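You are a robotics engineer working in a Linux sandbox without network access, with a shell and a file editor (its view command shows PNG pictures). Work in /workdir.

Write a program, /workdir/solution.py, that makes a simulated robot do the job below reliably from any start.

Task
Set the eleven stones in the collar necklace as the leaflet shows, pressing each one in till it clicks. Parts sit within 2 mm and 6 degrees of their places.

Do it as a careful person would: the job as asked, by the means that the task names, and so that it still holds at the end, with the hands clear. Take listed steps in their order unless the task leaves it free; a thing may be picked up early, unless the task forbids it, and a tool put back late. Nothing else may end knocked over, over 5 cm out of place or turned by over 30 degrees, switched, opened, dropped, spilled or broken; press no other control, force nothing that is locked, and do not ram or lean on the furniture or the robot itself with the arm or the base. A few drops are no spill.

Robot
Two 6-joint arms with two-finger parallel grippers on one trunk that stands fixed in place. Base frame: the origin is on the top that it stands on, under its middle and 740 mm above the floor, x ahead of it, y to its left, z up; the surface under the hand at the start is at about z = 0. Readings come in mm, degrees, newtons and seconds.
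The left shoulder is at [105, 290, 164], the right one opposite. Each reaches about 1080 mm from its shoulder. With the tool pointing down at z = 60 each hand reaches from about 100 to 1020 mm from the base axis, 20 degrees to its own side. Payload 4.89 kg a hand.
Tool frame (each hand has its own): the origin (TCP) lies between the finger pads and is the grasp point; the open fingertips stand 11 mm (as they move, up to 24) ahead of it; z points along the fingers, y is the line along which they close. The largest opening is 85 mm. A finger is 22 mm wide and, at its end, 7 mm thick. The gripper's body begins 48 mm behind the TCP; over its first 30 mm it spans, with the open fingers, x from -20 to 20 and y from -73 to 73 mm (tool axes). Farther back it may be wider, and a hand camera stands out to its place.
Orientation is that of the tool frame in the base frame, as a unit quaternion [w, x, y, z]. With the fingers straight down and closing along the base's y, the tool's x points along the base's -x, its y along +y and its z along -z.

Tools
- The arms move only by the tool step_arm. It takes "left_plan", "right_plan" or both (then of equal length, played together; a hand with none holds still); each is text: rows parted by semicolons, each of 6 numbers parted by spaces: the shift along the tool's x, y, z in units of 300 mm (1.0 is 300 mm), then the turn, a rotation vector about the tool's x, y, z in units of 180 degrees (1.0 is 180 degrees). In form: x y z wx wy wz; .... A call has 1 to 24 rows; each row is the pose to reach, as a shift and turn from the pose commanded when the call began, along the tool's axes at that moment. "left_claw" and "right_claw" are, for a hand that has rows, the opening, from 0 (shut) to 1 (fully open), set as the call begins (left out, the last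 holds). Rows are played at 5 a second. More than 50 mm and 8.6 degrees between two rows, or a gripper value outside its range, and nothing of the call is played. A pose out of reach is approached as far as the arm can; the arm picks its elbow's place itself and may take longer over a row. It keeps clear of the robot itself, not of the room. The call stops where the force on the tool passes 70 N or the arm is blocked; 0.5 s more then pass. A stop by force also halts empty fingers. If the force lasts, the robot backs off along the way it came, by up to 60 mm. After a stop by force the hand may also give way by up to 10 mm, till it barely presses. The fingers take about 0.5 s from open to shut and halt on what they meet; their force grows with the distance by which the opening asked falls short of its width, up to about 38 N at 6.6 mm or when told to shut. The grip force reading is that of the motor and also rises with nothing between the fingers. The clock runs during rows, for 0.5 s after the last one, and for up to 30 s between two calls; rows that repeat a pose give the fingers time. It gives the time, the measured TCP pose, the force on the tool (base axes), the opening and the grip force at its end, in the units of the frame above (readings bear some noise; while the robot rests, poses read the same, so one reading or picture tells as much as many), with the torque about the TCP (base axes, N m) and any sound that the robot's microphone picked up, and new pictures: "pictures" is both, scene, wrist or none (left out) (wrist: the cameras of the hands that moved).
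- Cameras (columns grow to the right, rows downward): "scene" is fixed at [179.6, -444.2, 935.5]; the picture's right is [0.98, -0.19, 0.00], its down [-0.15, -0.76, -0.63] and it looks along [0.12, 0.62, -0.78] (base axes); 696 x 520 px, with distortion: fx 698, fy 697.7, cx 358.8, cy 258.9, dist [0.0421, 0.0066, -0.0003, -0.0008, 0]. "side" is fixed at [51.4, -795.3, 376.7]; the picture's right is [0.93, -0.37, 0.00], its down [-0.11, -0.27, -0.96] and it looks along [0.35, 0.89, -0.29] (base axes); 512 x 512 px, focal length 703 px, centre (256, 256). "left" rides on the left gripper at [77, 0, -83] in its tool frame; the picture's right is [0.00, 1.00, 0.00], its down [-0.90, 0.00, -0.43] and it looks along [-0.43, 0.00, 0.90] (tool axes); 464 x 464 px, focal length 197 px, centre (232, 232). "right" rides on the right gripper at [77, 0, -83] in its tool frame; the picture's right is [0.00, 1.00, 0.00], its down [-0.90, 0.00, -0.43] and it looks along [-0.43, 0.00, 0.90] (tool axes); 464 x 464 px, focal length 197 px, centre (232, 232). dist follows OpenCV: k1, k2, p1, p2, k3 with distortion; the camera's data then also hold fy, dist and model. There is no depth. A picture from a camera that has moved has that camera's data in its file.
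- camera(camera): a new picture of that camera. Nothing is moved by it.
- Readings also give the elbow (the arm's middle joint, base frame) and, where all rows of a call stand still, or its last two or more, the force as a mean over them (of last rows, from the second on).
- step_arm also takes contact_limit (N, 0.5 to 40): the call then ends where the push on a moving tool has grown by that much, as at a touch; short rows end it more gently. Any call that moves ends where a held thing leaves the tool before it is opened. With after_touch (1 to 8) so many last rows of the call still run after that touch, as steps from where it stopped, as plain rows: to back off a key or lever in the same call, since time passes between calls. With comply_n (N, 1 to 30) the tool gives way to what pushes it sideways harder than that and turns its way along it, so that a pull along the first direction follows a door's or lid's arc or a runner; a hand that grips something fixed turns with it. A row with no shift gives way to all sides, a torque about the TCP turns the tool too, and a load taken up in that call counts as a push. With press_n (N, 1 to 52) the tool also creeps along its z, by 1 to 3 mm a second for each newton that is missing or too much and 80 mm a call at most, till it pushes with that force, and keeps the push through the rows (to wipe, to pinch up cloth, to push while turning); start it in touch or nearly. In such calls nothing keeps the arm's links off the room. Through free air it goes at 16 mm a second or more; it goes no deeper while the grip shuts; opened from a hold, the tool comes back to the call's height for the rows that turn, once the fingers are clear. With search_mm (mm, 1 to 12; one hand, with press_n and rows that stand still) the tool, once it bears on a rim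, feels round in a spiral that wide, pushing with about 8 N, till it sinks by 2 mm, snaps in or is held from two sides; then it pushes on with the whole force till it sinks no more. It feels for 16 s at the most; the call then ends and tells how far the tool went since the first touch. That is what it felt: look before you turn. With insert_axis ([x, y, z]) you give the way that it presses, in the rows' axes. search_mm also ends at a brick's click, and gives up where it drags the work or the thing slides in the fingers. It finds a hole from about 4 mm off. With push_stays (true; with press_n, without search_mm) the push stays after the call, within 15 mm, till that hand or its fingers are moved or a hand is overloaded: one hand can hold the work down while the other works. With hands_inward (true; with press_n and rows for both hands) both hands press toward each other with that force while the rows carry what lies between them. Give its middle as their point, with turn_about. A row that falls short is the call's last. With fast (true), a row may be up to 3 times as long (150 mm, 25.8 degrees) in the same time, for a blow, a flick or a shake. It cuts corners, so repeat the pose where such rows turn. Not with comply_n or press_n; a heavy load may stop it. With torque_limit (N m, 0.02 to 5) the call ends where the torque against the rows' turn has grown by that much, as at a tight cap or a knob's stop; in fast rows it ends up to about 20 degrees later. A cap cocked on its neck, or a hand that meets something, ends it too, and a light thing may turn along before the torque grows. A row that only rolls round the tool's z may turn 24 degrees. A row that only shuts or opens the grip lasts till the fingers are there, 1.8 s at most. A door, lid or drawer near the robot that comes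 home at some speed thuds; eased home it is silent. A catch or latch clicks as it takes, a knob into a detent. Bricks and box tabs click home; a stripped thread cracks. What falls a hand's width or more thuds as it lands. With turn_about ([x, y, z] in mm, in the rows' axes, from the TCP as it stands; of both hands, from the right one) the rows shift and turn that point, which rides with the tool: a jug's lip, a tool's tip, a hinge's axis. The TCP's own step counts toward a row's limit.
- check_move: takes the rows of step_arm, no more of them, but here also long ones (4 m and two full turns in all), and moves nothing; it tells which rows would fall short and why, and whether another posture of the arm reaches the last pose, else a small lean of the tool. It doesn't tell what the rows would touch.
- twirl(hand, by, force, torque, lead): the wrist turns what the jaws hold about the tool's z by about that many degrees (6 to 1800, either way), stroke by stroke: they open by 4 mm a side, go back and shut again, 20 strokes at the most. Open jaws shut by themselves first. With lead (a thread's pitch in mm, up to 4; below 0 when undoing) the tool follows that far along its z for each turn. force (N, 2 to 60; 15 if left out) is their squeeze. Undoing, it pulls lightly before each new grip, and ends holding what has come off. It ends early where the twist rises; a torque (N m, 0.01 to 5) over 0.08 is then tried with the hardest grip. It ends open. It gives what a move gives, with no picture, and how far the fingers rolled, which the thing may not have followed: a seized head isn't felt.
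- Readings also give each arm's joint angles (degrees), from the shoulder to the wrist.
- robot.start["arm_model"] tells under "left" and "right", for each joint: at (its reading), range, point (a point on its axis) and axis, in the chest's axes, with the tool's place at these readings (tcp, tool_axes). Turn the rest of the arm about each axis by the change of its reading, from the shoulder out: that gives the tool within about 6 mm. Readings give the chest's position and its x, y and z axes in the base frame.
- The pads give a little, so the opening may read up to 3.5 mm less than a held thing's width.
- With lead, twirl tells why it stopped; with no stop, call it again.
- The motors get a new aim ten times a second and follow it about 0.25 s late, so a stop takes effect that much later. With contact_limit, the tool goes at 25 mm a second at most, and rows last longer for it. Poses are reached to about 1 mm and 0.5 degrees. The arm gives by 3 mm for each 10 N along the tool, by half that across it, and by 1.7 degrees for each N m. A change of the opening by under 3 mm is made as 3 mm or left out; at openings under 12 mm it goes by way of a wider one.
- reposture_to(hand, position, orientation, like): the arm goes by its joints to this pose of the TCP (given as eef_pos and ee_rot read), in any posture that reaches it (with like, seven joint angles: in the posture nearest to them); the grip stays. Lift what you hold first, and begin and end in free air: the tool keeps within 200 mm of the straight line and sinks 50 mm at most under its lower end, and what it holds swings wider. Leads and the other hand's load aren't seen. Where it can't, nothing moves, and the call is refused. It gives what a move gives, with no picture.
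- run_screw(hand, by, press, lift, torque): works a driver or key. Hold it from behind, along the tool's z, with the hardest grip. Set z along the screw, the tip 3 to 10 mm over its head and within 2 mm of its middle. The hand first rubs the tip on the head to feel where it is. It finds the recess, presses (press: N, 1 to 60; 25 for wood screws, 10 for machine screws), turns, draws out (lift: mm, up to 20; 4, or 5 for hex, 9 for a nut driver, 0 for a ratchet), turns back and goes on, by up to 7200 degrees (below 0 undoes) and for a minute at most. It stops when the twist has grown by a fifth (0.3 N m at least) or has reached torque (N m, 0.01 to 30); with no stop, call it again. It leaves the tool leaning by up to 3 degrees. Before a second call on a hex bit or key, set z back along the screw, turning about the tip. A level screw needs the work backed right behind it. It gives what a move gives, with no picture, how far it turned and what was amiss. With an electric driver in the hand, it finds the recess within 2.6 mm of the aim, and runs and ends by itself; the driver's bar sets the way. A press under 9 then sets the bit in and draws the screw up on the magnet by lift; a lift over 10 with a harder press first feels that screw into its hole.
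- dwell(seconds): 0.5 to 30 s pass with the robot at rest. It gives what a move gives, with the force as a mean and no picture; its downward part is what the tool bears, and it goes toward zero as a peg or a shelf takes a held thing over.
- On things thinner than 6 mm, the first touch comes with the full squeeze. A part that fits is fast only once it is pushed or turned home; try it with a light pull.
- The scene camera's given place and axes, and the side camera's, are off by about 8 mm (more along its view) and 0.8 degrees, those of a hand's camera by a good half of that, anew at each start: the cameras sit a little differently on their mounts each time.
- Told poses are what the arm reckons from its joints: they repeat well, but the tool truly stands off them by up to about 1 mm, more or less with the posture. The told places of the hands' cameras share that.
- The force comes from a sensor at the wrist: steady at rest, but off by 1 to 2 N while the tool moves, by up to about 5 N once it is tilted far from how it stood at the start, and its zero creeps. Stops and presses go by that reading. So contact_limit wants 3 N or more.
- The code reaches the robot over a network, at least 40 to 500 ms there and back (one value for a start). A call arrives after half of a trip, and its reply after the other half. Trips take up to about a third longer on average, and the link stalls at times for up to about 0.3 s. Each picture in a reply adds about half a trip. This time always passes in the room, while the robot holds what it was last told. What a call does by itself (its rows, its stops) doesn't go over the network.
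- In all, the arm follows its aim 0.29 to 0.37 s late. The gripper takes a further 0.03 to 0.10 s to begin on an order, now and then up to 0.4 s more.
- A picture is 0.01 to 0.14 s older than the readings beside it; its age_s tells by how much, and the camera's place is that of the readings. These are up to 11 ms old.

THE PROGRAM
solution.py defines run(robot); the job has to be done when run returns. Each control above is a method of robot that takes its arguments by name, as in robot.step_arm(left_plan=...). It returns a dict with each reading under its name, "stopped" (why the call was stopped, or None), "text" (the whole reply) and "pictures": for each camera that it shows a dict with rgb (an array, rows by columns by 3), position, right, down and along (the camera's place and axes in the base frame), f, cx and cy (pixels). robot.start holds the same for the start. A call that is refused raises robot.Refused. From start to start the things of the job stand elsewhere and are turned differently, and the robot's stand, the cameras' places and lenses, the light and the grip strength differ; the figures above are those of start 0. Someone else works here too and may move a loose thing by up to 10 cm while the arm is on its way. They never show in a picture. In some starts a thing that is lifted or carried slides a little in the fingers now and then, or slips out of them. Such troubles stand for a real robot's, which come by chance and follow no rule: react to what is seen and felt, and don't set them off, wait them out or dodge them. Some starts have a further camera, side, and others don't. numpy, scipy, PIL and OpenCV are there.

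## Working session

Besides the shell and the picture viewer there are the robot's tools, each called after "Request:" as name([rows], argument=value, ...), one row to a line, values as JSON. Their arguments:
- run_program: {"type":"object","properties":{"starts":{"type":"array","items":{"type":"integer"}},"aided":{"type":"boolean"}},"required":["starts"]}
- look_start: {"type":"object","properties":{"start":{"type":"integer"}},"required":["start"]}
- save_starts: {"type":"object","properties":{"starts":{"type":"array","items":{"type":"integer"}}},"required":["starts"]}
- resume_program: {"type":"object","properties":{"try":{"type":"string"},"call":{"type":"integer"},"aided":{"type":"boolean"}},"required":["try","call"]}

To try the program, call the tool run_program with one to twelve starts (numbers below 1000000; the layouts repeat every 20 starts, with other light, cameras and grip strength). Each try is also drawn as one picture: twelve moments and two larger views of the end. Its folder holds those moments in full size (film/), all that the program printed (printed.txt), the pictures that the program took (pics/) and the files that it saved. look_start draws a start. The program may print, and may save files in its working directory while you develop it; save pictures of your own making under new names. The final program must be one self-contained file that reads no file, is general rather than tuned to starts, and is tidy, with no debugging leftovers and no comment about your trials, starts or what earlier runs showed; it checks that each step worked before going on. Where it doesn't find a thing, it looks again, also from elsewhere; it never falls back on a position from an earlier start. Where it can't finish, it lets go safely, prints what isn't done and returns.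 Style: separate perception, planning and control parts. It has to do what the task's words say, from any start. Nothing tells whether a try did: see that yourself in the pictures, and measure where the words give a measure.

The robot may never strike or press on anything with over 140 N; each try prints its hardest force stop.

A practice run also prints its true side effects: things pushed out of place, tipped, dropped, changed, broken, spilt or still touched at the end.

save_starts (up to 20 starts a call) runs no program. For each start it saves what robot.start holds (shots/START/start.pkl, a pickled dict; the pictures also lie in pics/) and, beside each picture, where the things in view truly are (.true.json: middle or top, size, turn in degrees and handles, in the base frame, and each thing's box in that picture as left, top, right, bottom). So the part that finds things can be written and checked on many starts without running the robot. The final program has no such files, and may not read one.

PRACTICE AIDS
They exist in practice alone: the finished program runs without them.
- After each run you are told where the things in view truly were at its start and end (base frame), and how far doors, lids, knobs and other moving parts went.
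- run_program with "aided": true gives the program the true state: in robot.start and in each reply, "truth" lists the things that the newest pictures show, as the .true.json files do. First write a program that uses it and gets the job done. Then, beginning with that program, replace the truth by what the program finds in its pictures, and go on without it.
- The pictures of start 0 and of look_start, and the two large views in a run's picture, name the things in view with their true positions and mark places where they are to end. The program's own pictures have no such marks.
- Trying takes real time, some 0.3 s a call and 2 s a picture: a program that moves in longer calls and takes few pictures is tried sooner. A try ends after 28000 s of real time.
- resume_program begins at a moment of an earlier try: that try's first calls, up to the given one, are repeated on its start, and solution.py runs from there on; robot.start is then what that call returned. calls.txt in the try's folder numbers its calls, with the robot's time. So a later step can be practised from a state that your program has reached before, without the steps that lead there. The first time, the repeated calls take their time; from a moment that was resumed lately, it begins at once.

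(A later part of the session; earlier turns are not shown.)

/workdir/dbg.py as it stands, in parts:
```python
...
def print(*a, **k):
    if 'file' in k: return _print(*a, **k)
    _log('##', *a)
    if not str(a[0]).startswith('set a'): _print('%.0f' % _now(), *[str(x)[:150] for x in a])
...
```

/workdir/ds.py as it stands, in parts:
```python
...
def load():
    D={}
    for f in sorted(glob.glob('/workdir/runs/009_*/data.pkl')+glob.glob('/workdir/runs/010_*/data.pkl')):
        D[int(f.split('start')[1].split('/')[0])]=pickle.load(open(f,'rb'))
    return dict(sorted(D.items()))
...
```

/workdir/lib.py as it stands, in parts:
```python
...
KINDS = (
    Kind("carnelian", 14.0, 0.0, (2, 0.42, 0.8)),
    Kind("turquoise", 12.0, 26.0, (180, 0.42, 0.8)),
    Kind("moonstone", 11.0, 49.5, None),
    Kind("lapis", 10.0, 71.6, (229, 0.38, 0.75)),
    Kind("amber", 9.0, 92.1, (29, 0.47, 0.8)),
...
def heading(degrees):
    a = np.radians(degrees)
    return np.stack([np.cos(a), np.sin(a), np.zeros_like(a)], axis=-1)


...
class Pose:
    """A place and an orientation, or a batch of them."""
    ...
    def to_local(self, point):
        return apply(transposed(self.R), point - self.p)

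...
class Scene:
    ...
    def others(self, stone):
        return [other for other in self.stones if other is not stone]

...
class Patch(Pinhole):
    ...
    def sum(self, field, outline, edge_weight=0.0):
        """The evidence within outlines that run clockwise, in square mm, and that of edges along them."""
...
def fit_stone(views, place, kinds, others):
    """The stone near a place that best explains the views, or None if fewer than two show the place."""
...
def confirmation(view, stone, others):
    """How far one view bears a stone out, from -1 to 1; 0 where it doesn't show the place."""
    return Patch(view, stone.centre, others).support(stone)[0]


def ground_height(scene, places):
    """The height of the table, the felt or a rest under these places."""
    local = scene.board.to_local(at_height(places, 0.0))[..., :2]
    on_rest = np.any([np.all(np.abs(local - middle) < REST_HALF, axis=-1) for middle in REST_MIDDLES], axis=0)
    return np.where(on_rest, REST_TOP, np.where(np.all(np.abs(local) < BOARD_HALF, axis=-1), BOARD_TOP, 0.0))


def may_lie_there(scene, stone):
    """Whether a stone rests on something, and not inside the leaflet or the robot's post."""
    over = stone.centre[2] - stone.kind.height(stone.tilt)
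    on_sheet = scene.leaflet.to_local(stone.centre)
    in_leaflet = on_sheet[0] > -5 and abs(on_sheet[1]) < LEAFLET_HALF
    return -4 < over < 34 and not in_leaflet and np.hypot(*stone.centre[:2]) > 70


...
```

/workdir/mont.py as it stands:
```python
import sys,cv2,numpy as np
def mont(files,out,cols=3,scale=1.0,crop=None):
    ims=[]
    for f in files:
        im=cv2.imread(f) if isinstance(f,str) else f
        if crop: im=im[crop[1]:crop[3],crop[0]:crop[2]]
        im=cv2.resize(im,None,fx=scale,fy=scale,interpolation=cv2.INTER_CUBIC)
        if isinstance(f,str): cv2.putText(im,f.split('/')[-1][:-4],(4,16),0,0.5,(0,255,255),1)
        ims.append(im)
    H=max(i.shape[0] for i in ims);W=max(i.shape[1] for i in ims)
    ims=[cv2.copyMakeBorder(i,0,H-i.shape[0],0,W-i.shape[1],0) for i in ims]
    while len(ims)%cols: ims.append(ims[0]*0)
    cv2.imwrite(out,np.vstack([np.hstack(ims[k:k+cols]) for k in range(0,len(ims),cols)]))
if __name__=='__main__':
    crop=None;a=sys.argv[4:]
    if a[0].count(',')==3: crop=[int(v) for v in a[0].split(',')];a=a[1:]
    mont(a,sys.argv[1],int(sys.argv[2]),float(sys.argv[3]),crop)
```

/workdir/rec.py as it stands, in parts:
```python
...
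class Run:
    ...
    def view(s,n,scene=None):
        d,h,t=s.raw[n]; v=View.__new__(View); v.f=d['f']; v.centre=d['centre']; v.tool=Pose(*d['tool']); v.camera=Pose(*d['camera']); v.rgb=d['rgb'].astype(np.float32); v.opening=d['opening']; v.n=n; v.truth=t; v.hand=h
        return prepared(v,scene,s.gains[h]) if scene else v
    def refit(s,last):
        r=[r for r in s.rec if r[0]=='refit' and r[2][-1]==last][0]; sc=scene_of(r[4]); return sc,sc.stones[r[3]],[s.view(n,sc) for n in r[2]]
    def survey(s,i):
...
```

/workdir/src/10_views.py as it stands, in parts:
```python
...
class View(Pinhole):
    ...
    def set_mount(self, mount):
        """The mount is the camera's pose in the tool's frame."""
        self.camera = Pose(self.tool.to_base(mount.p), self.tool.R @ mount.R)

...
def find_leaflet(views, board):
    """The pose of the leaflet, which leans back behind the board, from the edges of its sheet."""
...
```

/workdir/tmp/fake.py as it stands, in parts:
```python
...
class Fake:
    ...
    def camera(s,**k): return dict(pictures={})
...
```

View /workdir/start0/pics/000_scene.png

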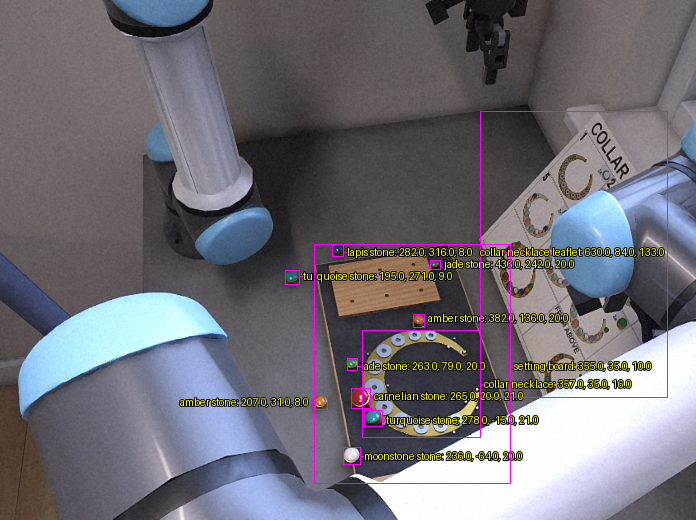

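```bash
cd /workdir && cat rec.py t3.py a4.py a3.py a2.py; ls runs; ls runs/* | head -40; df -h /workdir | tail -1; free -m
```

```text
import subprocess; subprocess.run('python3 build.py lib.py src/00_head.py src/10_views.py src/12_stones.py src/14_collar.py src/20_planning.py src/22_grasps.py src/30_arm.py src/32_job.py',shell=True,cwd='/workdir')
import lib; from lib import *
import pickle,glob,time
from mont import mont
from ds import lab
np.set_printoptions(precision=1,suppress=True,linewidth=200)
K={k.name:k for k in KINDS}
def scene_of(s):
    return Scene(Pose(*s['board']),Pose(*s['collar']),Pose(*s['leaflet']),[Stone(K[n],c,a,seat=b) for n,c,a,b in s['stones']])
class Run:
    def __init__(s,name):
        s.name=name; d=pickle.load(open(f'/workdir/runs/{name}/data.pkl','rb')); s.rec=d['rec']; s.raw=d['views']
        s.gains={h:v['gains'] for v,h,t in s.raw if v['gains'] is not None}
    def view(s,n,scene=None):
        d,h,t=s.raw[n]; v=View.__new__(View); v.f=d['f']; v.centre=d['centre']; v.tool=Pose(*d['tool']); v.camera=Pose(*d['camera']); v.rgb=d['rgb'].astype(np.float32); v.opening=d['opening']; v.n=n; v.truth=t; v.hand=h
        return prepared(v,scene,s.gains[h]) if scene else v
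    def refit(s,last):
        r=[r for r in s.rec if r[0]=='refit' and r[2][-1]==last][0]; sc=scene_of(r[4]); return sc,sc.stones[r[3]],[s.view(n,sc) for n in r[2]]
    def survey(s,i):
        r=[r for r in s.rec if r[0]=='survey'][i]; sc=scene_of(r[2]); used=set()
        for q in s.rec:
            if q[0]=='refit': used|=set(q[2])
            if q[0]=='hold': used.add(q[1])
        ns=[]
        for n in range(r[1]-1,1,-1):
            if n in used or len(ns)>=14: break
            ns.append(n)
        return sc,[s.view(n,sc) for n in ns[::-1]]
def tile(w,st,others=(),z=2):
    p=Patch(w,st.centre,list(others)); im=p.rgb[24:104,24:104,::-1].astype(np.uint8); im=cv2.resize(im,None,fx=z,fy=z)
    ev=np.stack([(p.evidence[n]*p.seen)[24:104,24:104] for n in(st.kind.name,'gold','gold')],-1); ev=cv2.resize((ev*127+127).astype(np.uint8),None,fx=z,fy=z)
    for o,c in zip(p.outlines(st.kind,st.centre[None],st.axis[None]),((0,0,255),(0,255,0))):
        cv2.polylines(ev,[np.round(((o[0]-24+.5)*z-.5)*8).astype(np.int32)],True,c,1,cv2.LINE_AA,3)
    return [im,lab(ev,'%.2f'%confirmation(w,st,list(others)))]
import build; build.build(['src/00_head.py','src/10_views.py','src/12_stones.py','src/14_collar.py','src/20_planning.py','src/22_grasps.py'],'lib.py')
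import lib; from lib import *
from ds import *
import time,sys
np.set_printoptions(precision=1,suppress=True,linewidth=200)
D=load(); C=pickle.load(open('tmp/cal.pkl','rb')); K={k.name:k for k in KINDS}
def scene(k):
    B=Pose(*C[k]['B']['left']); B.p=at_height((B.p+C[k]['B']['right'][0])/2,0.)
    return Scene(board=B,collar=Pose(B.to_base(COLLAR_MIDDLE),B.R),leaflet=Pose(*C[k]['leaf']))
def prep(k):
    sc=scene(k); V=views(lib,D[k],C[k])
    G={h:white_balance([w for v,w in V if v['hand']==h and v['tag']=='survey'],sc) for h in SIDE}
    for v,w in V:
        w.gains=G[v['hand']]; w.labels=backdrop(w,sc); w.seen=w.unhidden(2)*(w.labels!=PRINT)
    return sc,V
def tile(w,st,place):
    p=Patch(w,place,[]); im=p.rgb[24:104,24:104,::-1].astype(np.uint8); im=cv2.resize(im,None,fx=1.6,fy=1.6)
    ev=np.stack([(p.evidence[n]*p.seen)[24:104,24:104] for n in(st.kind.name,'gold','gold')],-1); ev=cv2.resize((ev*127+127).astype(np.uint8),None,fx=1.6,fy=1.6)
    for o,c in zip(p.outlines(st.kind,st.centre[None],st.axis[None]),((0,0,255),(0,255,0))):
        for i in(im,ev): cv2.polylines(i,[np.round(((o[0]-24+.5)*1.6-.5)*8).astype(np.int32)],True,c,1,cv2.LINE_AA,3)
    return [im,ev]
if __name__=='__main__':
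  res=[]; ims=[]; t0=time.time()
  for k,d in D.items():
    sc,V=prep(k); ST=[t for t in d['truth'] if 'stone' in t['name']]
    stones=[Stone(K[t['name'].split()[0]],np.array(t['centre']),UP) for t in ST]
    for i,t in enumerate(ST):
        W=[w for v,w in V if v['tag']=='stone%d'%i]
        if not W or (k,i) in((1,2),(13,2),(19,5)): continue
        place=np.array(t['centre'])+np.random.default_rng(i).normal(0,1.5,3)
        st=fit_stone(W,place,KINDS,[s for j,s in enumerate(stones) if j!=i])
        h=stone_hull(st); e=(h.min(0)+h.max(0))/2-t['centre']
        bad=st.kind!=stones[i].kind or abs(st.tilt-t['tilt'])>5 or np.abs(e).max()>1.6 or st.score<0.45
        res.append((*e,st.tilt-t['tilt'],st.score,t['tilt']))
        if bad:
            print(k,i,t['name'][:4],t['tilt'],'->',st.kind.name[:4],round(st.tilt),e,round(st.score,2))
            ims+=[lab(x,'%d.%d'%(k,i)) for w in W for x in tile(w,st,st.centre)]
  res=np.array(res); np.set_printoptions(precision=2); print(len(res),res.mean(0),res.std(0),np.percentile(res[:,4],[0,5,50]),time.time()-t0)
  mont(ims[:120],'tmp/m.png',12,1)
from rec import *
import sys
import t3
def report(name,F,ST,W):
    used=set(); s=''; ms=[]
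    for t in ST:
        e=[np.linalg.norm(f.centre-t['centre']) for f in F]+[99]; j=int(np.argmin(e))
        if e[j]>7: s+=' MISS %s %s t%d(%d views)'%(t['name'][:4],t['centre'],t['tilt'],len(views_of(W,np.array(t['centre']),9))); continue
        f=F[j]; used.add(j); ms.append(f.score)
        if f.kind.name[:4]!=t['name'][:4] or e[j]>3.5 or abs(f.tilt-t['tilt'])>20: s+=' [%s %d: %s %d e%.1f]'%(t['name'][:4],t['tilt'],f.kind.name[:4],f.tilt,e[j])
    for j,f in enumerate(F):
        if j not in used: s+=' FALSE %s %s t%d %.2f'%(f.kind.name[:4],f.centre.round(),f.tilt,f.score)
    print(name,'min %.2f'%min(ms+[9]),s,flush=True)
if sys.argv[1]=='old':
    for k,d in t3.D.items():
        sc,V=t3.prep(k); W=[w for v,w in V if v['tag']=='survey']
        report(k,find_stones(W,sc,[]),[t for t in d['truth'] if 'stone' in t['name']],W)
else:
  for f in sorted(sum([glob.glob(f'runs/{a}_*/data.pkl') for a in sys.argv[1:]],[])):
    R=Run(f.split('/')[1]); n=len([r for r in R.rec if r[0]=='survey']); leaf=None
    for i in range(min(n,9)):
        sc,W=R.survey(i); leaf=leaf or sc.leaflet; sc.leaflet=leaf; W=[prepared(w,sc,w.gains) for w in W]
        known=[s for s in sc.stones if s.is_set]
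        ST={tuple(t['centre']):t for w in W for t in w.truth or [] if 'stone' in t['name'] and all(np.linalg.norm(t['centre']-s.centre)>6 for s in known)}
        report('%s.%d'%(R.name,i),find_stones(W,sc,known),list(ST.values()),W)
from rec import *
import sys
def edge(p,st):
    o=np.clip(p.outlines(st.kind,st.centre[None],st.axis[None])[0][0],1,126); a=np.roll(o,-1,0); e=a-o; L=np.hypot(*e.T)+1e-6; m=(a+o)/2
    w=L*sample(p.seen,m); n=(e/L[:,None])
    s=np.max([sharpness(p.edges,m+d*n[:,::-1]*(1,-1),n) for d in(-2,-1,0,1,2)],0)
    return (s*w).sum()/max(w.sum(),20)
out=[]; rng=np.random.default_rng(0)
for f in sorted(sum([glob.glob(f'runs/{a}_*/data.pkl') for a in sys.argv[1:]],[])):
    R=Run(f.split('/')[1]); done=0
    for r in R.rec:
        if r[0]!='refit' or len(r[2])<3: continue
        done+=1
        if done>22: break
        sc,st,V=R.refit(r[2][-1]); O=sc.others(st)
        T=[t for t in V[-1].truth or [] if 'stone' in t['name']]
        d=min([np.linalg.norm(t['centre']-st.centre) for t in T]+[99])
        def meas(s,O):
            P=[Patch(w,s.centre,O) for w in V]; return [(lambda a:a[0]/max(a[1],40))(p.support(s)) for p in P],[edge(p,s) for p in P]
        out.append((R.name,r[2][-1],st.kind.name,'true' if d<4 else 'gone',*meas(st,O),st.tilt))
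        for _ in range(2):
            c=st.centre+heading(rng.uniform(0,360))*rng.uniform(30,50); c[2]=ground_height(sc,c)+8.2
            if not T or min(np.linalg.norm(t['centre']-c) for t in T)<27: continue
            ab=replace(st,centre=c); out.append((R.name,r[2][-1],st.kind.name,'absent',*meas(ab,sc.stones),st.tilt))
            ph=fit_stone(V,c,KINDS,sc.stones)
            if ph and ph.score>0.15 and may_lie_there(sc,ph): out.append((R.name,r[2][-1],ph.kind.name,'phantom',*meas(ph,sc.stones),ph.score,ph))
pickle.dump(out,open('tmp/a3.pkl','wb'))
np.set_printoptions(precision=2)
for tag in('true','absent','gone','phantom'):
    S=[o for o in out if o[3]==tag]
    if not S: continue
    q=[0,1,5,50,95,99,100]
    print(tag,len(S),'\n lastcol',np.percentile([o[4][-1] for o in S],q),'lastedge',np.percentile([o[5][-1] for o in S],q),'\n meancol',np.percentile([np.mean(o[4]) for o in S],q),'meanedge',np.percentile([np.mean(o[5]) for o in S],q))
for o in out:
    if o[3] in('phantom','gone'): print(o[:4],np.array(o[4]),np.array(o[5]),round(o[6],2))
from rec import *
import sys
rows=[]
for f in sorted(sum([glob.glob(f'runs/{a}_*/data.pkl') for a in sys.argv[1:]],[])):
    R=Run(f.split('/')[1]); E=[]
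    for r in R.rec:
        if r[0]!='hold': continue
        v=R.view(r[1]); h=Hold(K[r[2][0]],*r[2][1:]); c=v.tool.to_base(h.centre); ax=v.tool.R@h.axis
        T=[t for t in v.truth or [] if 'stone' in t['name']]
        if not T: continue
        t=min(T,key=lambda t:np.linalg.norm(t['centre']-c)); e=v.tool.R.T@(t['centre']-c); dt=t['tilt']-angle_between(ax,UP)
        E.append((r[1],h,e,dt,np.array(r[3])-r[2][1:]))
    for n,h,e,dt,fit in E:
        rows.append((*e,dt,*fit))
        if abs(e[0])>2 or abs(e[2])>2.6 or abs(dt)>5: print(R.name,n,h.kind.name,(h.angle,h.aside,h.depth),'true',e,round(dt),'fit',fit)
rows=np.array(rows); np.set_printoptions(precision=2); print(len(rows),rows.mean(0),rows.std(0))
002_start1
003_start0
004_start0
005_start0
007_start0
008_start0
009_start1
009_start5
009_start7
009_start9
010_start0
010_start10
010_start12
010_start13
010_start14
010_start15
010_start16
010_start19
010_start2
010_start3
010_start37
010_start8
011_start0
011_start1
011_start4
011_start9
012_start10
012_start11
012_start12
012_start13
012_start14
012_start15
012_start2
012_start3
012_start5
012_start6
012_start7
012_start8
runs/002_start1:
pics

runs/003_start0:
calls.txt
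film
film.png
k_a.pkl
k_b.pkl
k_c.pkl
k_d.pkl
k_e.pkl
k_f.pkl
k_g.pkl
k_h.pkl
k_i.pkl
pics
printed.txt
solution.py

runs/004_start0:
calls.txt
film
film.png
k_held.pkl
k_p0.pkl
k_p1.pkl
k_p2.pkl
k_p3.pkl
k_p4.pkl
k_p5.pkl
k_s0.pkl
k_s1.pkl
k_shut.pkl
k_up.pkl
k_v0.pkl
k_v1.pkl
k_v10.pkl
k_v11.pkl
k_v2.pkl
/dev/vda        252G  3.6G   78G   5% /
               total        used        free      shared  buff/cache   available
Mem:            3984         339        3658          13         212        3645
Swap:              0           0           0
```

```bash
cd /workdir && grep -c "collar None" runs/01[12]_*/log.txt; grep -B1 -h "survey" runs/01[12]_*/log.txt | grep collar | head -40; cat > a3.py <<'EOF'
from rec import *
import sys
out=[]; rng=np.random.default_rng(0)
for f in sorted(sum([glob.glob(f'runs/{a}_*/data.pkl') for a in sys.argv[1:]],[])):
    R=Run(f.split('/')[1]); done=0
    for r in R.rec:
        if r[0]!='refit' or len(r[2])<3: continue
        done+=1
        if done>22: break
        sc,st,V=R.refit(r[2][-1]); O=sc.others(st)
        T=[t for t in V[-1].truth or [] if 'stone' in t['name']]
        d=min([np.linalg.norm(t['centre']-st.centre) for t in T]+[99])
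        f=fit_stone(V,st.centre,KINDS,O)
        if f: out.append((R.name,r[2][-1],f.kind.name,'true' if d<8 else 'gone',f.score,confirmation(V[-1],f,O),f.tilt,may_lie_there(sc,f)))
        for _ in range(1):
            c=st.centre+heading(rng.uniform(0,360))*rng.uniform(30,50); c[2]=ground_height(sc,c)+8.2
            if not T or min(np.linalg.norm(t['centre']-c) for t in T)<27: continue
            ab=replace(st,centre=c); out.append((R.name,r[2][-1],st.kind.name,'absent',0,confirmation(V[-1],ab,sc.stones),st.tilt,True))
            ph=fit_stone(V,c,KINDS,sc.stones)
            if ph and may_lie_there(sc,ph): out.append((R.name,r[2][-1],ph.kind.name,'phantom',ph.score,confirmation(V[-1],ph,sc.stones),ph.tilt,True))
pickle.dump(out,open('tmp/a3.pkl','wb'))
np.set_printoptions(precision=2)
for tag in('true','absent','gone','phantom'):
    S=[o for o in out if o[3]==tag]
    if not S: continue
    q=[0,1,5,50,95,99,100]
    print(tag,len(S),'score',np.percentile([o[4] for o in S],q),'last',np.percentile([o[5] for o in S],q))
for o in out:
    if o[3]=='gone' or o[3]=='phantom' and o[4]>0.2 or o[3]=='true' and (o[4]<0.5 or o[5]<0.2 or not o[7]) or o[3]=='absent' and o[5]>-0.25: print(o[:4],np.array(o[4:]))
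EOF
time python3 a3.py 011 012
```

```text
runs/011_start0/log.txt:0
runs/011_start1/log.txt:0
runs/011_start4/log.txt:0
runs/011_start9/log.txt:0
runs/012_start10/log.txt:0
runs/012_start11/log.txt:1
runs/012_start12/log.txt:0
runs/012_start13/log.txt:0
runs/012_start14/log.txt:0
runs/012_start15/log.txt:0
runs/012_start2/log.txt:0
runs/012_start3/log.txt:0
runs/012_start5/log.txt:1
runs/012_start6/log.txt:0
runs/012_start7/log.txt:0
runs/012_start8/log.txt:1
  50.1 collar (array([ 0. ,  0.1, -0.4]), np.float64(0.0))
  49.3 collar (array([-0.1, -0. ,  0.1]), np.float64(-0.1))
 388.9 collar (array([-0.4,  0.5, -0.2]), np.float64(-0.1))
  44.8 collar (array([-0. , -0.2, -0.1]), np.float64(0.0))
 255.6 collar (array([ 0.4,  0.2, -0.2]), np.float64(-0.1))
  46.9 collar (array([-0. ,  0.1, -0.6]), np.float64(0.2))
  49.6 collar (array([ 0. , -0.1, -0.1]), np.float64(-0.0))
  51.2 collar (array([-0.1, -0.2, -0.4]), np.float64(-0.0))
  48.5 collar (array([-0.1,  0. , -0.1]), np.float64(-0.1))
 679.9 collar (array([-0.2,  0. , -0.4]), np.float64(0.1))
  47.5 collar (array([-0.1, -0. , -0.1]), np.float64(0.0))
 186.0 collar (array([-0.1, -0.3, -0.1]), np.float64(0.2))
  49.9 collar (array([ 0.1,  0. , -0.2]), np.float64(0.1))
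 294.9 collar (array([ 0.5, -0.5, -0.3]), np.float64(-0.1))
 382.0 collar (array([-0.2,  0. , -0.2]), np.float64(0.1))
 471.3 collar (array([ 0. , -0.2, -0.3]), np.float64(-0.0))
 617.5 collar (array([ 0.1,  0. , -0.2]), np.float64(-0.0))
 734.1 collar (array([-0.3,  0. , -0.3]), np.float64(0.0))
 839.4 collar (array([ 0.1,  0. , -0.1]), np.float64(0.0))
 969.3 collar (array([ 0. ,  0. , -0.2]), np.float64(-0.0))
1055.2 collar (array([ 0.1, -0.1, -0.2]), np.float64(0.1))
1145.2 collar (array([ 0. ,  0.1, -0.3]), np.float64(-0.1))
1230.0 collar (array([-0.1,  0. , -0.3]), np.float64(-0.0))
1317.7 collar (array([ 0. , -0.1, -0.2]), np.float64(0.0))
1408.2 collar (array([-0. ,  0.1, -0.3]), np.float64(0.0))
1497.6 collar (array([-0. , -0.1, -0.2]), np.float64(-0.0))
1590.3 collar (array([-0. ,  0.1, -0.2]), np.float64(0.0))
1676.0 collar (array([ 0. ,  0.1, -0.2]), np.float64(-0.0))
  44.2 collar (array([-0. ,  0.2, -0.3]), np.float64(0.1))
 221.8 collar (array([ 0.6,  0.8, -0.4]), np.float64(-0.2))
  47.3 collar (array([-0. ,  0.2, -0.3]), np.float64(0.1))
 235.8 collar (array([-0.2, -0.4, -0.3]), np.float64(-0.1))
  45.6 collar (array([-0.2,  0. , -0. ]), np.float64(-0.0))
  46.7 collar (array([ 0.1,  0.3, -0.1]), np.float64(0.1))
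  48.5 collar (array([ 0.1,  0.3, -0.6]), np.float64(0.0))
 117.6 collar (array([ 0.1, -0.2, -0.6]), np.float64(0.0))
  49.8 collar (array([ 0. , -0. , -0.1]), np.float64(-0.1))
  52.1 collar (array([-0.3,  0.1, -0.3]), np.float64(0.1))
true 244 score [0.49 0.52 0.66 0.86 1.05 1.08 1.12] last [0.07 0.09 0.49 0.81 1.06 1.16 1.21]
absent 237 score [0. 0. 0. 0. 0. 0. 0.] last [-1.13 -1.12 -1.11 -0.97  0.    0.    0.  ]
gone 11 score [-0.36 -0.34 -0.24  0.23  0.84  0.86  0.86] last [-1.09 -1.09 -1.09 -0.09  0.9   0.95  0.97]
phantom 167 score [-1.1  -1.09 -1.08 -0.77 -0.09  0.03  0.23] last [-1.12 -1.11 -1.1  -0.67  0.    0.07  0.23]
('011_start0', 71, 'jade', 'gone') [ -0.36  -0.4  134.61   1.  ]
('011_start0', 79, 'jade', 'absent') [0. 0. 0. 1.]
('011_start1', 46, 'lapis', 'gone') [  0.4   -1.03 177.53   1.  ]
('011_start1', 63, 'lapis', 'gone') [  0.86   0.97 176.38   1.  ]
('011_start1', 64, 'lapis', 'gone') [  0.82   0.7  177.53   1.  ]
('011_start1', 83, 'amber', 'absent') [ 0.    0.   84.92  1.  ]
('011_start4', 32, 'moonstone', 'gone') [ 0.2  -0.98  1.53  1.  ]
('011_start4', 66, 'amber', 'absent') [ 0.   -0.   28.31  1.  ]
('011_start9', 20, 'moonstone', 'phantom') [ 0.23  0.23 23.41  1.  ]
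('011_start9', 71, 'amber', 'absent') [ 0.    0.   86.09  1.  ]
('012_start10', 20, 'turquoise', 'absent') [ 0.   -0.17  0.    1.  ]
('012_start10', 67, 'jade', 'absent') [ 0.   -0.18  0.    1.  ]
('012_start11', 24, 'moonstone', 'absent') [ 0.   -0.12  0.    1.  ]
('012_start11', 36, 'moonstone', 'absent') [0. 0. 0. 1.]
('012_start11', 60, 'jade', 'absent') [0. 0. 0. 1.]
('012_start12', 52, 'amber', 'absent') [0. 0. 0. 1.]
('012_start12', 65, 'amber', 'gone') [ -0.08  -0.09 141.13   1.  ]
('012_start12', 68, 'moonstone', 'gone') [-0.13  0.07 45.98  1.  ]
('012_start13', 24, 'turquoise', 'gone') [ 0.23 -1.09  1.78  1.  ]
('012_start14', 35, 'moonstone', 'true') [ 0.49  0.09 90.47  1.  ]
('012_start14', 53, 'moonstone', 'true') [ 0.52  0.07 91.18  1.  ]
('012_start14', 71, 'moonstone', 'true') [ 0.52  0.09 91.13  1.  ]
('012_start14', 89, 'moonstone', 'true') [ 0.54  0.09 91.08  1.  ]
('012_start14', 106, 'carnelian', 'gone') [ 0.46  0.83 97.49  0.  ]
('012_start14', 109, 'carnelian', 'gone') [ 0.64  0.81 93.58  1.  ]
('012_start14', 109, 'carnelian', 'absent') [ 0.    0.   92.82  1.  ]
('012_start14', 146, 'amber', 'absent') [ 0.    0.   87.85  1.  ]
('012_start14', 151, 'moonstone', 'true') [ 0.54  0.09 90.52  1.  ]
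('012_start2', 20, 'turquoise', 'absent') [ 0.  -0.2  0.   1. ]
('012_start2', 25, 'turquoise', 'absent') [ 0.   -0.04 19.8   1.  ]
('012_start2', 32, 'moonstone', 'absent') [  0.    -0.13 177.58   1.  ]
('012_start2', 65, 'amber', 'absent') [0. 0. 0. 1.]
('012_start2', 69, 'amber', 'absent') [0. 0. 0. 1.]
('012_start5', 54, 'amber', 'absent') [ 0.   -0.   30.77  1.  ]
('012_start5', 65, 'amber', 'absent') [ 0.    0.   27.55  1.  ]
('012_start5', 69, 'jade', 'absent') [0. 0. 0. 1.]
('012_start5', 73, 'jade', 'absent') [ 0.    0.   91.06  1.  ]
('012_start6', 16, 'carnelian', 'gone') [ 0.18 -1.09  2.23  1.  ]
('012_start6', 57, 'lapis', 'absent') [0. 0. 0. 1.]
('012_start7', 30, 'turquoise', 'absent') [ 0.   -0.   41.63  1.  ]
('012_start7', 69, 'jade', 'absent') [ 0.   -0.19  0.    1.  ]
('012_start8', 33, 'moonstone', 'absent') [0. 0. 0. 1.]
real	1m55.289s
user	1m54.828s
sys	0m0.509s
```

```bash
cd /workdir && cat > a5.py <<'EOF'
from rec import *
import sys
for f in sorted(sum([glob.glob(f'runs/{a}_*/data.pkl') for a in sys.argv[1:]],[])):
    R=Run(f.split('/')[1]); sc,W=R.survey(0)
    T=[t for v,h,tr in R.raw[:14] for t in tr or [] if 'leaflet' in t['name']][0]
    P=[R.view(0),R.view(1)]
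    for p in P:
        w=[w for w in W if w.hand==p.hand][0]
        p.set_mount(Pose(w.tool.to_local(w.camera.p),w.tool.R.T@w.camera.R))
    out=[]
    for V in (W,W+P,P):
        L=find_leaflet(V,sc.board); e=L.to_local(np.array(T['centre']))-(0,0,148.5)
        out.append('%s %.1f'%(e,L.yaw-T.get('turn',0)))
    print(R.name,*out,sep='  |  ')
print(T)
EOF
python3 a5.py 011 012
```

```text
011_start0  |  [20.3  1.1 11.1] -0.0  |  [21.9  0.4 11.9] 0.4  |  [25.9 -1.6 14. ] 0.4
011_start1  |  [20.4  1.7 11.2] 4.5  |  [25.7 -0.7 13.9] 4.5  |  [25.7 -0.7 13.9] 4.5
011_start4  |  [21.9  0.4 11.9] -1.6  |  [21.9  0.4 11.9] -1.6  |  [25.9 -0.2 14. ] -1.2
011_start9  |  [22.6 -0.6 12.3] 0.0  |  [22.6 -0.6 12.3] 0.0  |  [24.1  0.7 13. ] 0.4
012_start10  |  [21.2 -0.5 11.6] 0.4  |  [22.3  2.1 12.1] -0.0  |  [22.1  2.8 12. ] -0.4
012_start11  |  [21.9 -0.5 11.9] 1.5  |  [21.9 -0.5 11.9] 1.5  |  [21.9 -2.5 11.9] 1.5
012_start12  |  [20.9  1.6 11.4] -2.8  |  [20.9  1.6 11.4] -2.8  |  [25.2 -1.5 13.6] -2.0
012_start13  |  [20.6 -0.4 11.3] 4.0  |  [22.   0.2 12. ] 4.8  |  [24.7  0.6 13.4] 5.6
012_start14  |  [21.2 -1.5 11.6] -0.4  |  [21.2 -1.5 11.6] -0.4  |  [24.5 -0.8 13.2] 0.4
012_start2  |  [ -65.6 -671.6  -32.7] -3.6  |  [ -65.6 -671.6  -32.7] -3.6  |  [ -60.3 -669.2  -30. ] -3.6
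012_start5  |  [20.8  1.6 11.4] 2.4  |  [23.5 -0.5 12.7] 2.4  |  [24.6 -0.6 13.3] 3.6
012_start6  |  [21.  -2.4 11.5] -0.8  |  [21.9  1.  11.9] -0.4  |  [23.6  1.7 12.8] 0.4
012_start7  |  [21.7 -0.4 11.8] -1.6  |  [21.5  0.2 11.7] -2.0  |  [23.3  1.  12.7] -1.2
012_start8  |  [21.7  0.8 11.8] 2.0  |  [21.7  0.8 11.8] 2.0  |  [26.8 -0.2 14.4] 3.6
{'name': 'collar necklace leaflet', 'centre': [620.0, 83.0, 133.0], 'size': [420.0, 193.0, 265.0], 'yaw': -88.0, 'tilt': 0, 'foot_top_z': [0.0, 265.0]}
```

```bash
cd /workdir && python3 - <<'EOF'
from rec import *
R=Run('012_start2')
print({(t['name'],tuple(t['centre'])) for v,h,tr in R.raw[:14] for t in tr or [] if 'stone' not in t['name']})
print(R.survey(0)[0].leaflet)
EOF
ls shots; python3 - <<'EOF'
import json,glob,collections
for s in sorted(glob.glob('/workdir/shots/*'),key=lambda s:int(s.split('/')[-1])):
    N={}
    for f in glob.glob(s+'/pics/*.true.json'):
        d=json.load(open(f))
        d=d if isinstance(d,list) else d.get('things',d)
        for t in d:
            if 'stone' not in t['name']: N[t['name']]=t.get('centre')
    print(s.split('/')[-1],N)
EOF
```

```text
{('collar necklace', (357.0, -65.0, 16.0)), ('collar necklace leaflet', (603.0, -100.0, 133.0)), ('care kit leaflet', (464.0, -765.0, 133.0)), ('polish bottle', (245.0, -710.0, 41.0)), ('setting board', (355.0, -65.0, 10.0))}
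Pose(p=array([511.9, -95.1,   0. ]), R=array([[ 0.9,  0.1,  0.5],
       [-0.1,  1. , -0. ],
       [-0.5,  0. ,  0.9]]))
0
1
10
11
12
13
14
15
16
18
19
2
20
21
3
37
4
5
57
6
7
8
9
0 {'collar necklace leaflet': [630.0, 84.0, 133.0], 'setting board': [355.0, 35.0, 10.0], 'collar necklace': [357.0, 35.0, 16.0]}
1 {'collar necklace leaflet': [615.0, -6.0, 133.0], 'setting board': [355.0, -65.0, 10.0], 'collar necklace': [357.0, -65.0, 16.0]}
2 {'collar necklace leaflet': [603.0, -100.0, 133.0], 'care kit leaflet': [464.0, -765.0, 133.0], 'setting board': [355.0, -65.0, 10.0], 'collar necklace': [357.0, -65.0, 16.0], 'polish bottle': [245.0, -710.0, 41.0]}
3 {'collar necklace leaflet': [604.0, -26.0, 133.0], 'setting board': [355.0, 35.0, 10.0]}
4 {'collar necklace leaflet': [618.0, 37.0, 133.0], 'setting board': [355.0, 35.0, 10.0], 'collar necklace': [357.0, 35.0, 16.0]}
5 {'collar necklace leaflet': [620.0, 1.0, 133.0], 'setting board': [355.0, -65.0, 10.0], 'collar necklace': [357.0, -65.0, 16.0]}
6 {'collar necklace leaflet': [613.0, -145.0, 133.0], 'setting board': [355.0, -65.0, 10.0], 'collar necklace': [357.0, -65.0, 16.0], 'care kit leaflet': [464.0, -765.0, 133.0]}
7 {'collar necklace leaflet': [619.0, -24.0, 133.0], 'setting board': [355.0, -65.0, 10.0], 'collar necklace': [357.0, -65.0, 16.0]}
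8 {'collar necklace leaflet': [620.0, 83.0, 133.0], 'setting board': [355.0, 35.0, 10.0], 'collar necklace': [357.0, 35.0, 16.0]}
9 {'collar necklace leaflet': [603.0, -45.0, 133.0], 'setting board': [355.0, -65.0, 10.0], 'collar necklace': [357.0, -65.0, 16.0]}
10 {'collar necklace leaflet': [608.0, 69.0, 133.0], 'setting board': [355.0, 35.0, 10.0], 'collar necklace': [357.0, 35.0, 16.0]}
11 {'collar necklace leaflet': [614.0, -39.0, 133.0], 'setting board': [355.0, -65.0, 10.0], 'collar necklace': [357.0, -65.0, 16.0]}
12 {'collar necklace leaflet': [603.0, -50.0, 133.0], 'setting board': [355.0, -65.0, 10.0], 'collar necklace': [357.0, -65.0, 16.0]}
13 {'collar necklace leaflet': [607.0, 49.0, 133.0], 'setting board': [355.0, 35.0, 10.0], 'collar necklace': [357.0, 35.0, 16.0]}
14 {'collar necklace leaflet': [613.0, -21.0, 133.0], 'setting board': [355.0, -65.0, 10.0], 'collar necklace': [357.0, -65.0, 16.0]}
15 {'collar necklace leaflet': [612.0, -18.0, 133.0], 'window handle': [779.0, -294.0, 587.0], 'setting board': [355.0, 35.0, 10.0], 'collar necklace': [357.0, 35.0, 16.0]}
16 {'collar necklace leaflet': [611.0, -84.0, 133.0], 'setting board': [355.0, -65.0, 10.0], 'collar necklace': [357.0, -65.0, 16.0]}
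18 {'collar necklace leaflet': [590.0, -60.0, 133.0], 'collar necklace': [357.0, -65.0, 16.0], 'setting board': [355.0, -65.0, 10.0]}
19 {'collar necklace leaflet': [611.0, -79.0, 133.0], 'setting board': [355.0, -65.0, 10.0], 'collar necklace': [357.0, -65.0, 16.0]}
20 {'collar necklace leaflet': [630.0, 84.0, 133.0], 'setting board': [355.0, 35.0, 10.0], 'collar necklace': [357.0, 35.0, 16.0]}
21 {'collar necklace leaflet': [615.0, -6.0, 133.0], 'setting board': [355.0, -65.0, 10.0], 'collar necklace': [357.0, -65.0, 16.0]}
37 {'collar necklace leaflet': [610.0, -3.0, 133.0], 'setting board': [355.0, -65.0, 10.0], 'collar necklace': [357.0, -65.0, 16.0]}
57 {'collar necklace leaflet': [610.0, -3.0, 133.0], 'setting board': [355.0, -65.0, 10.0]}
```

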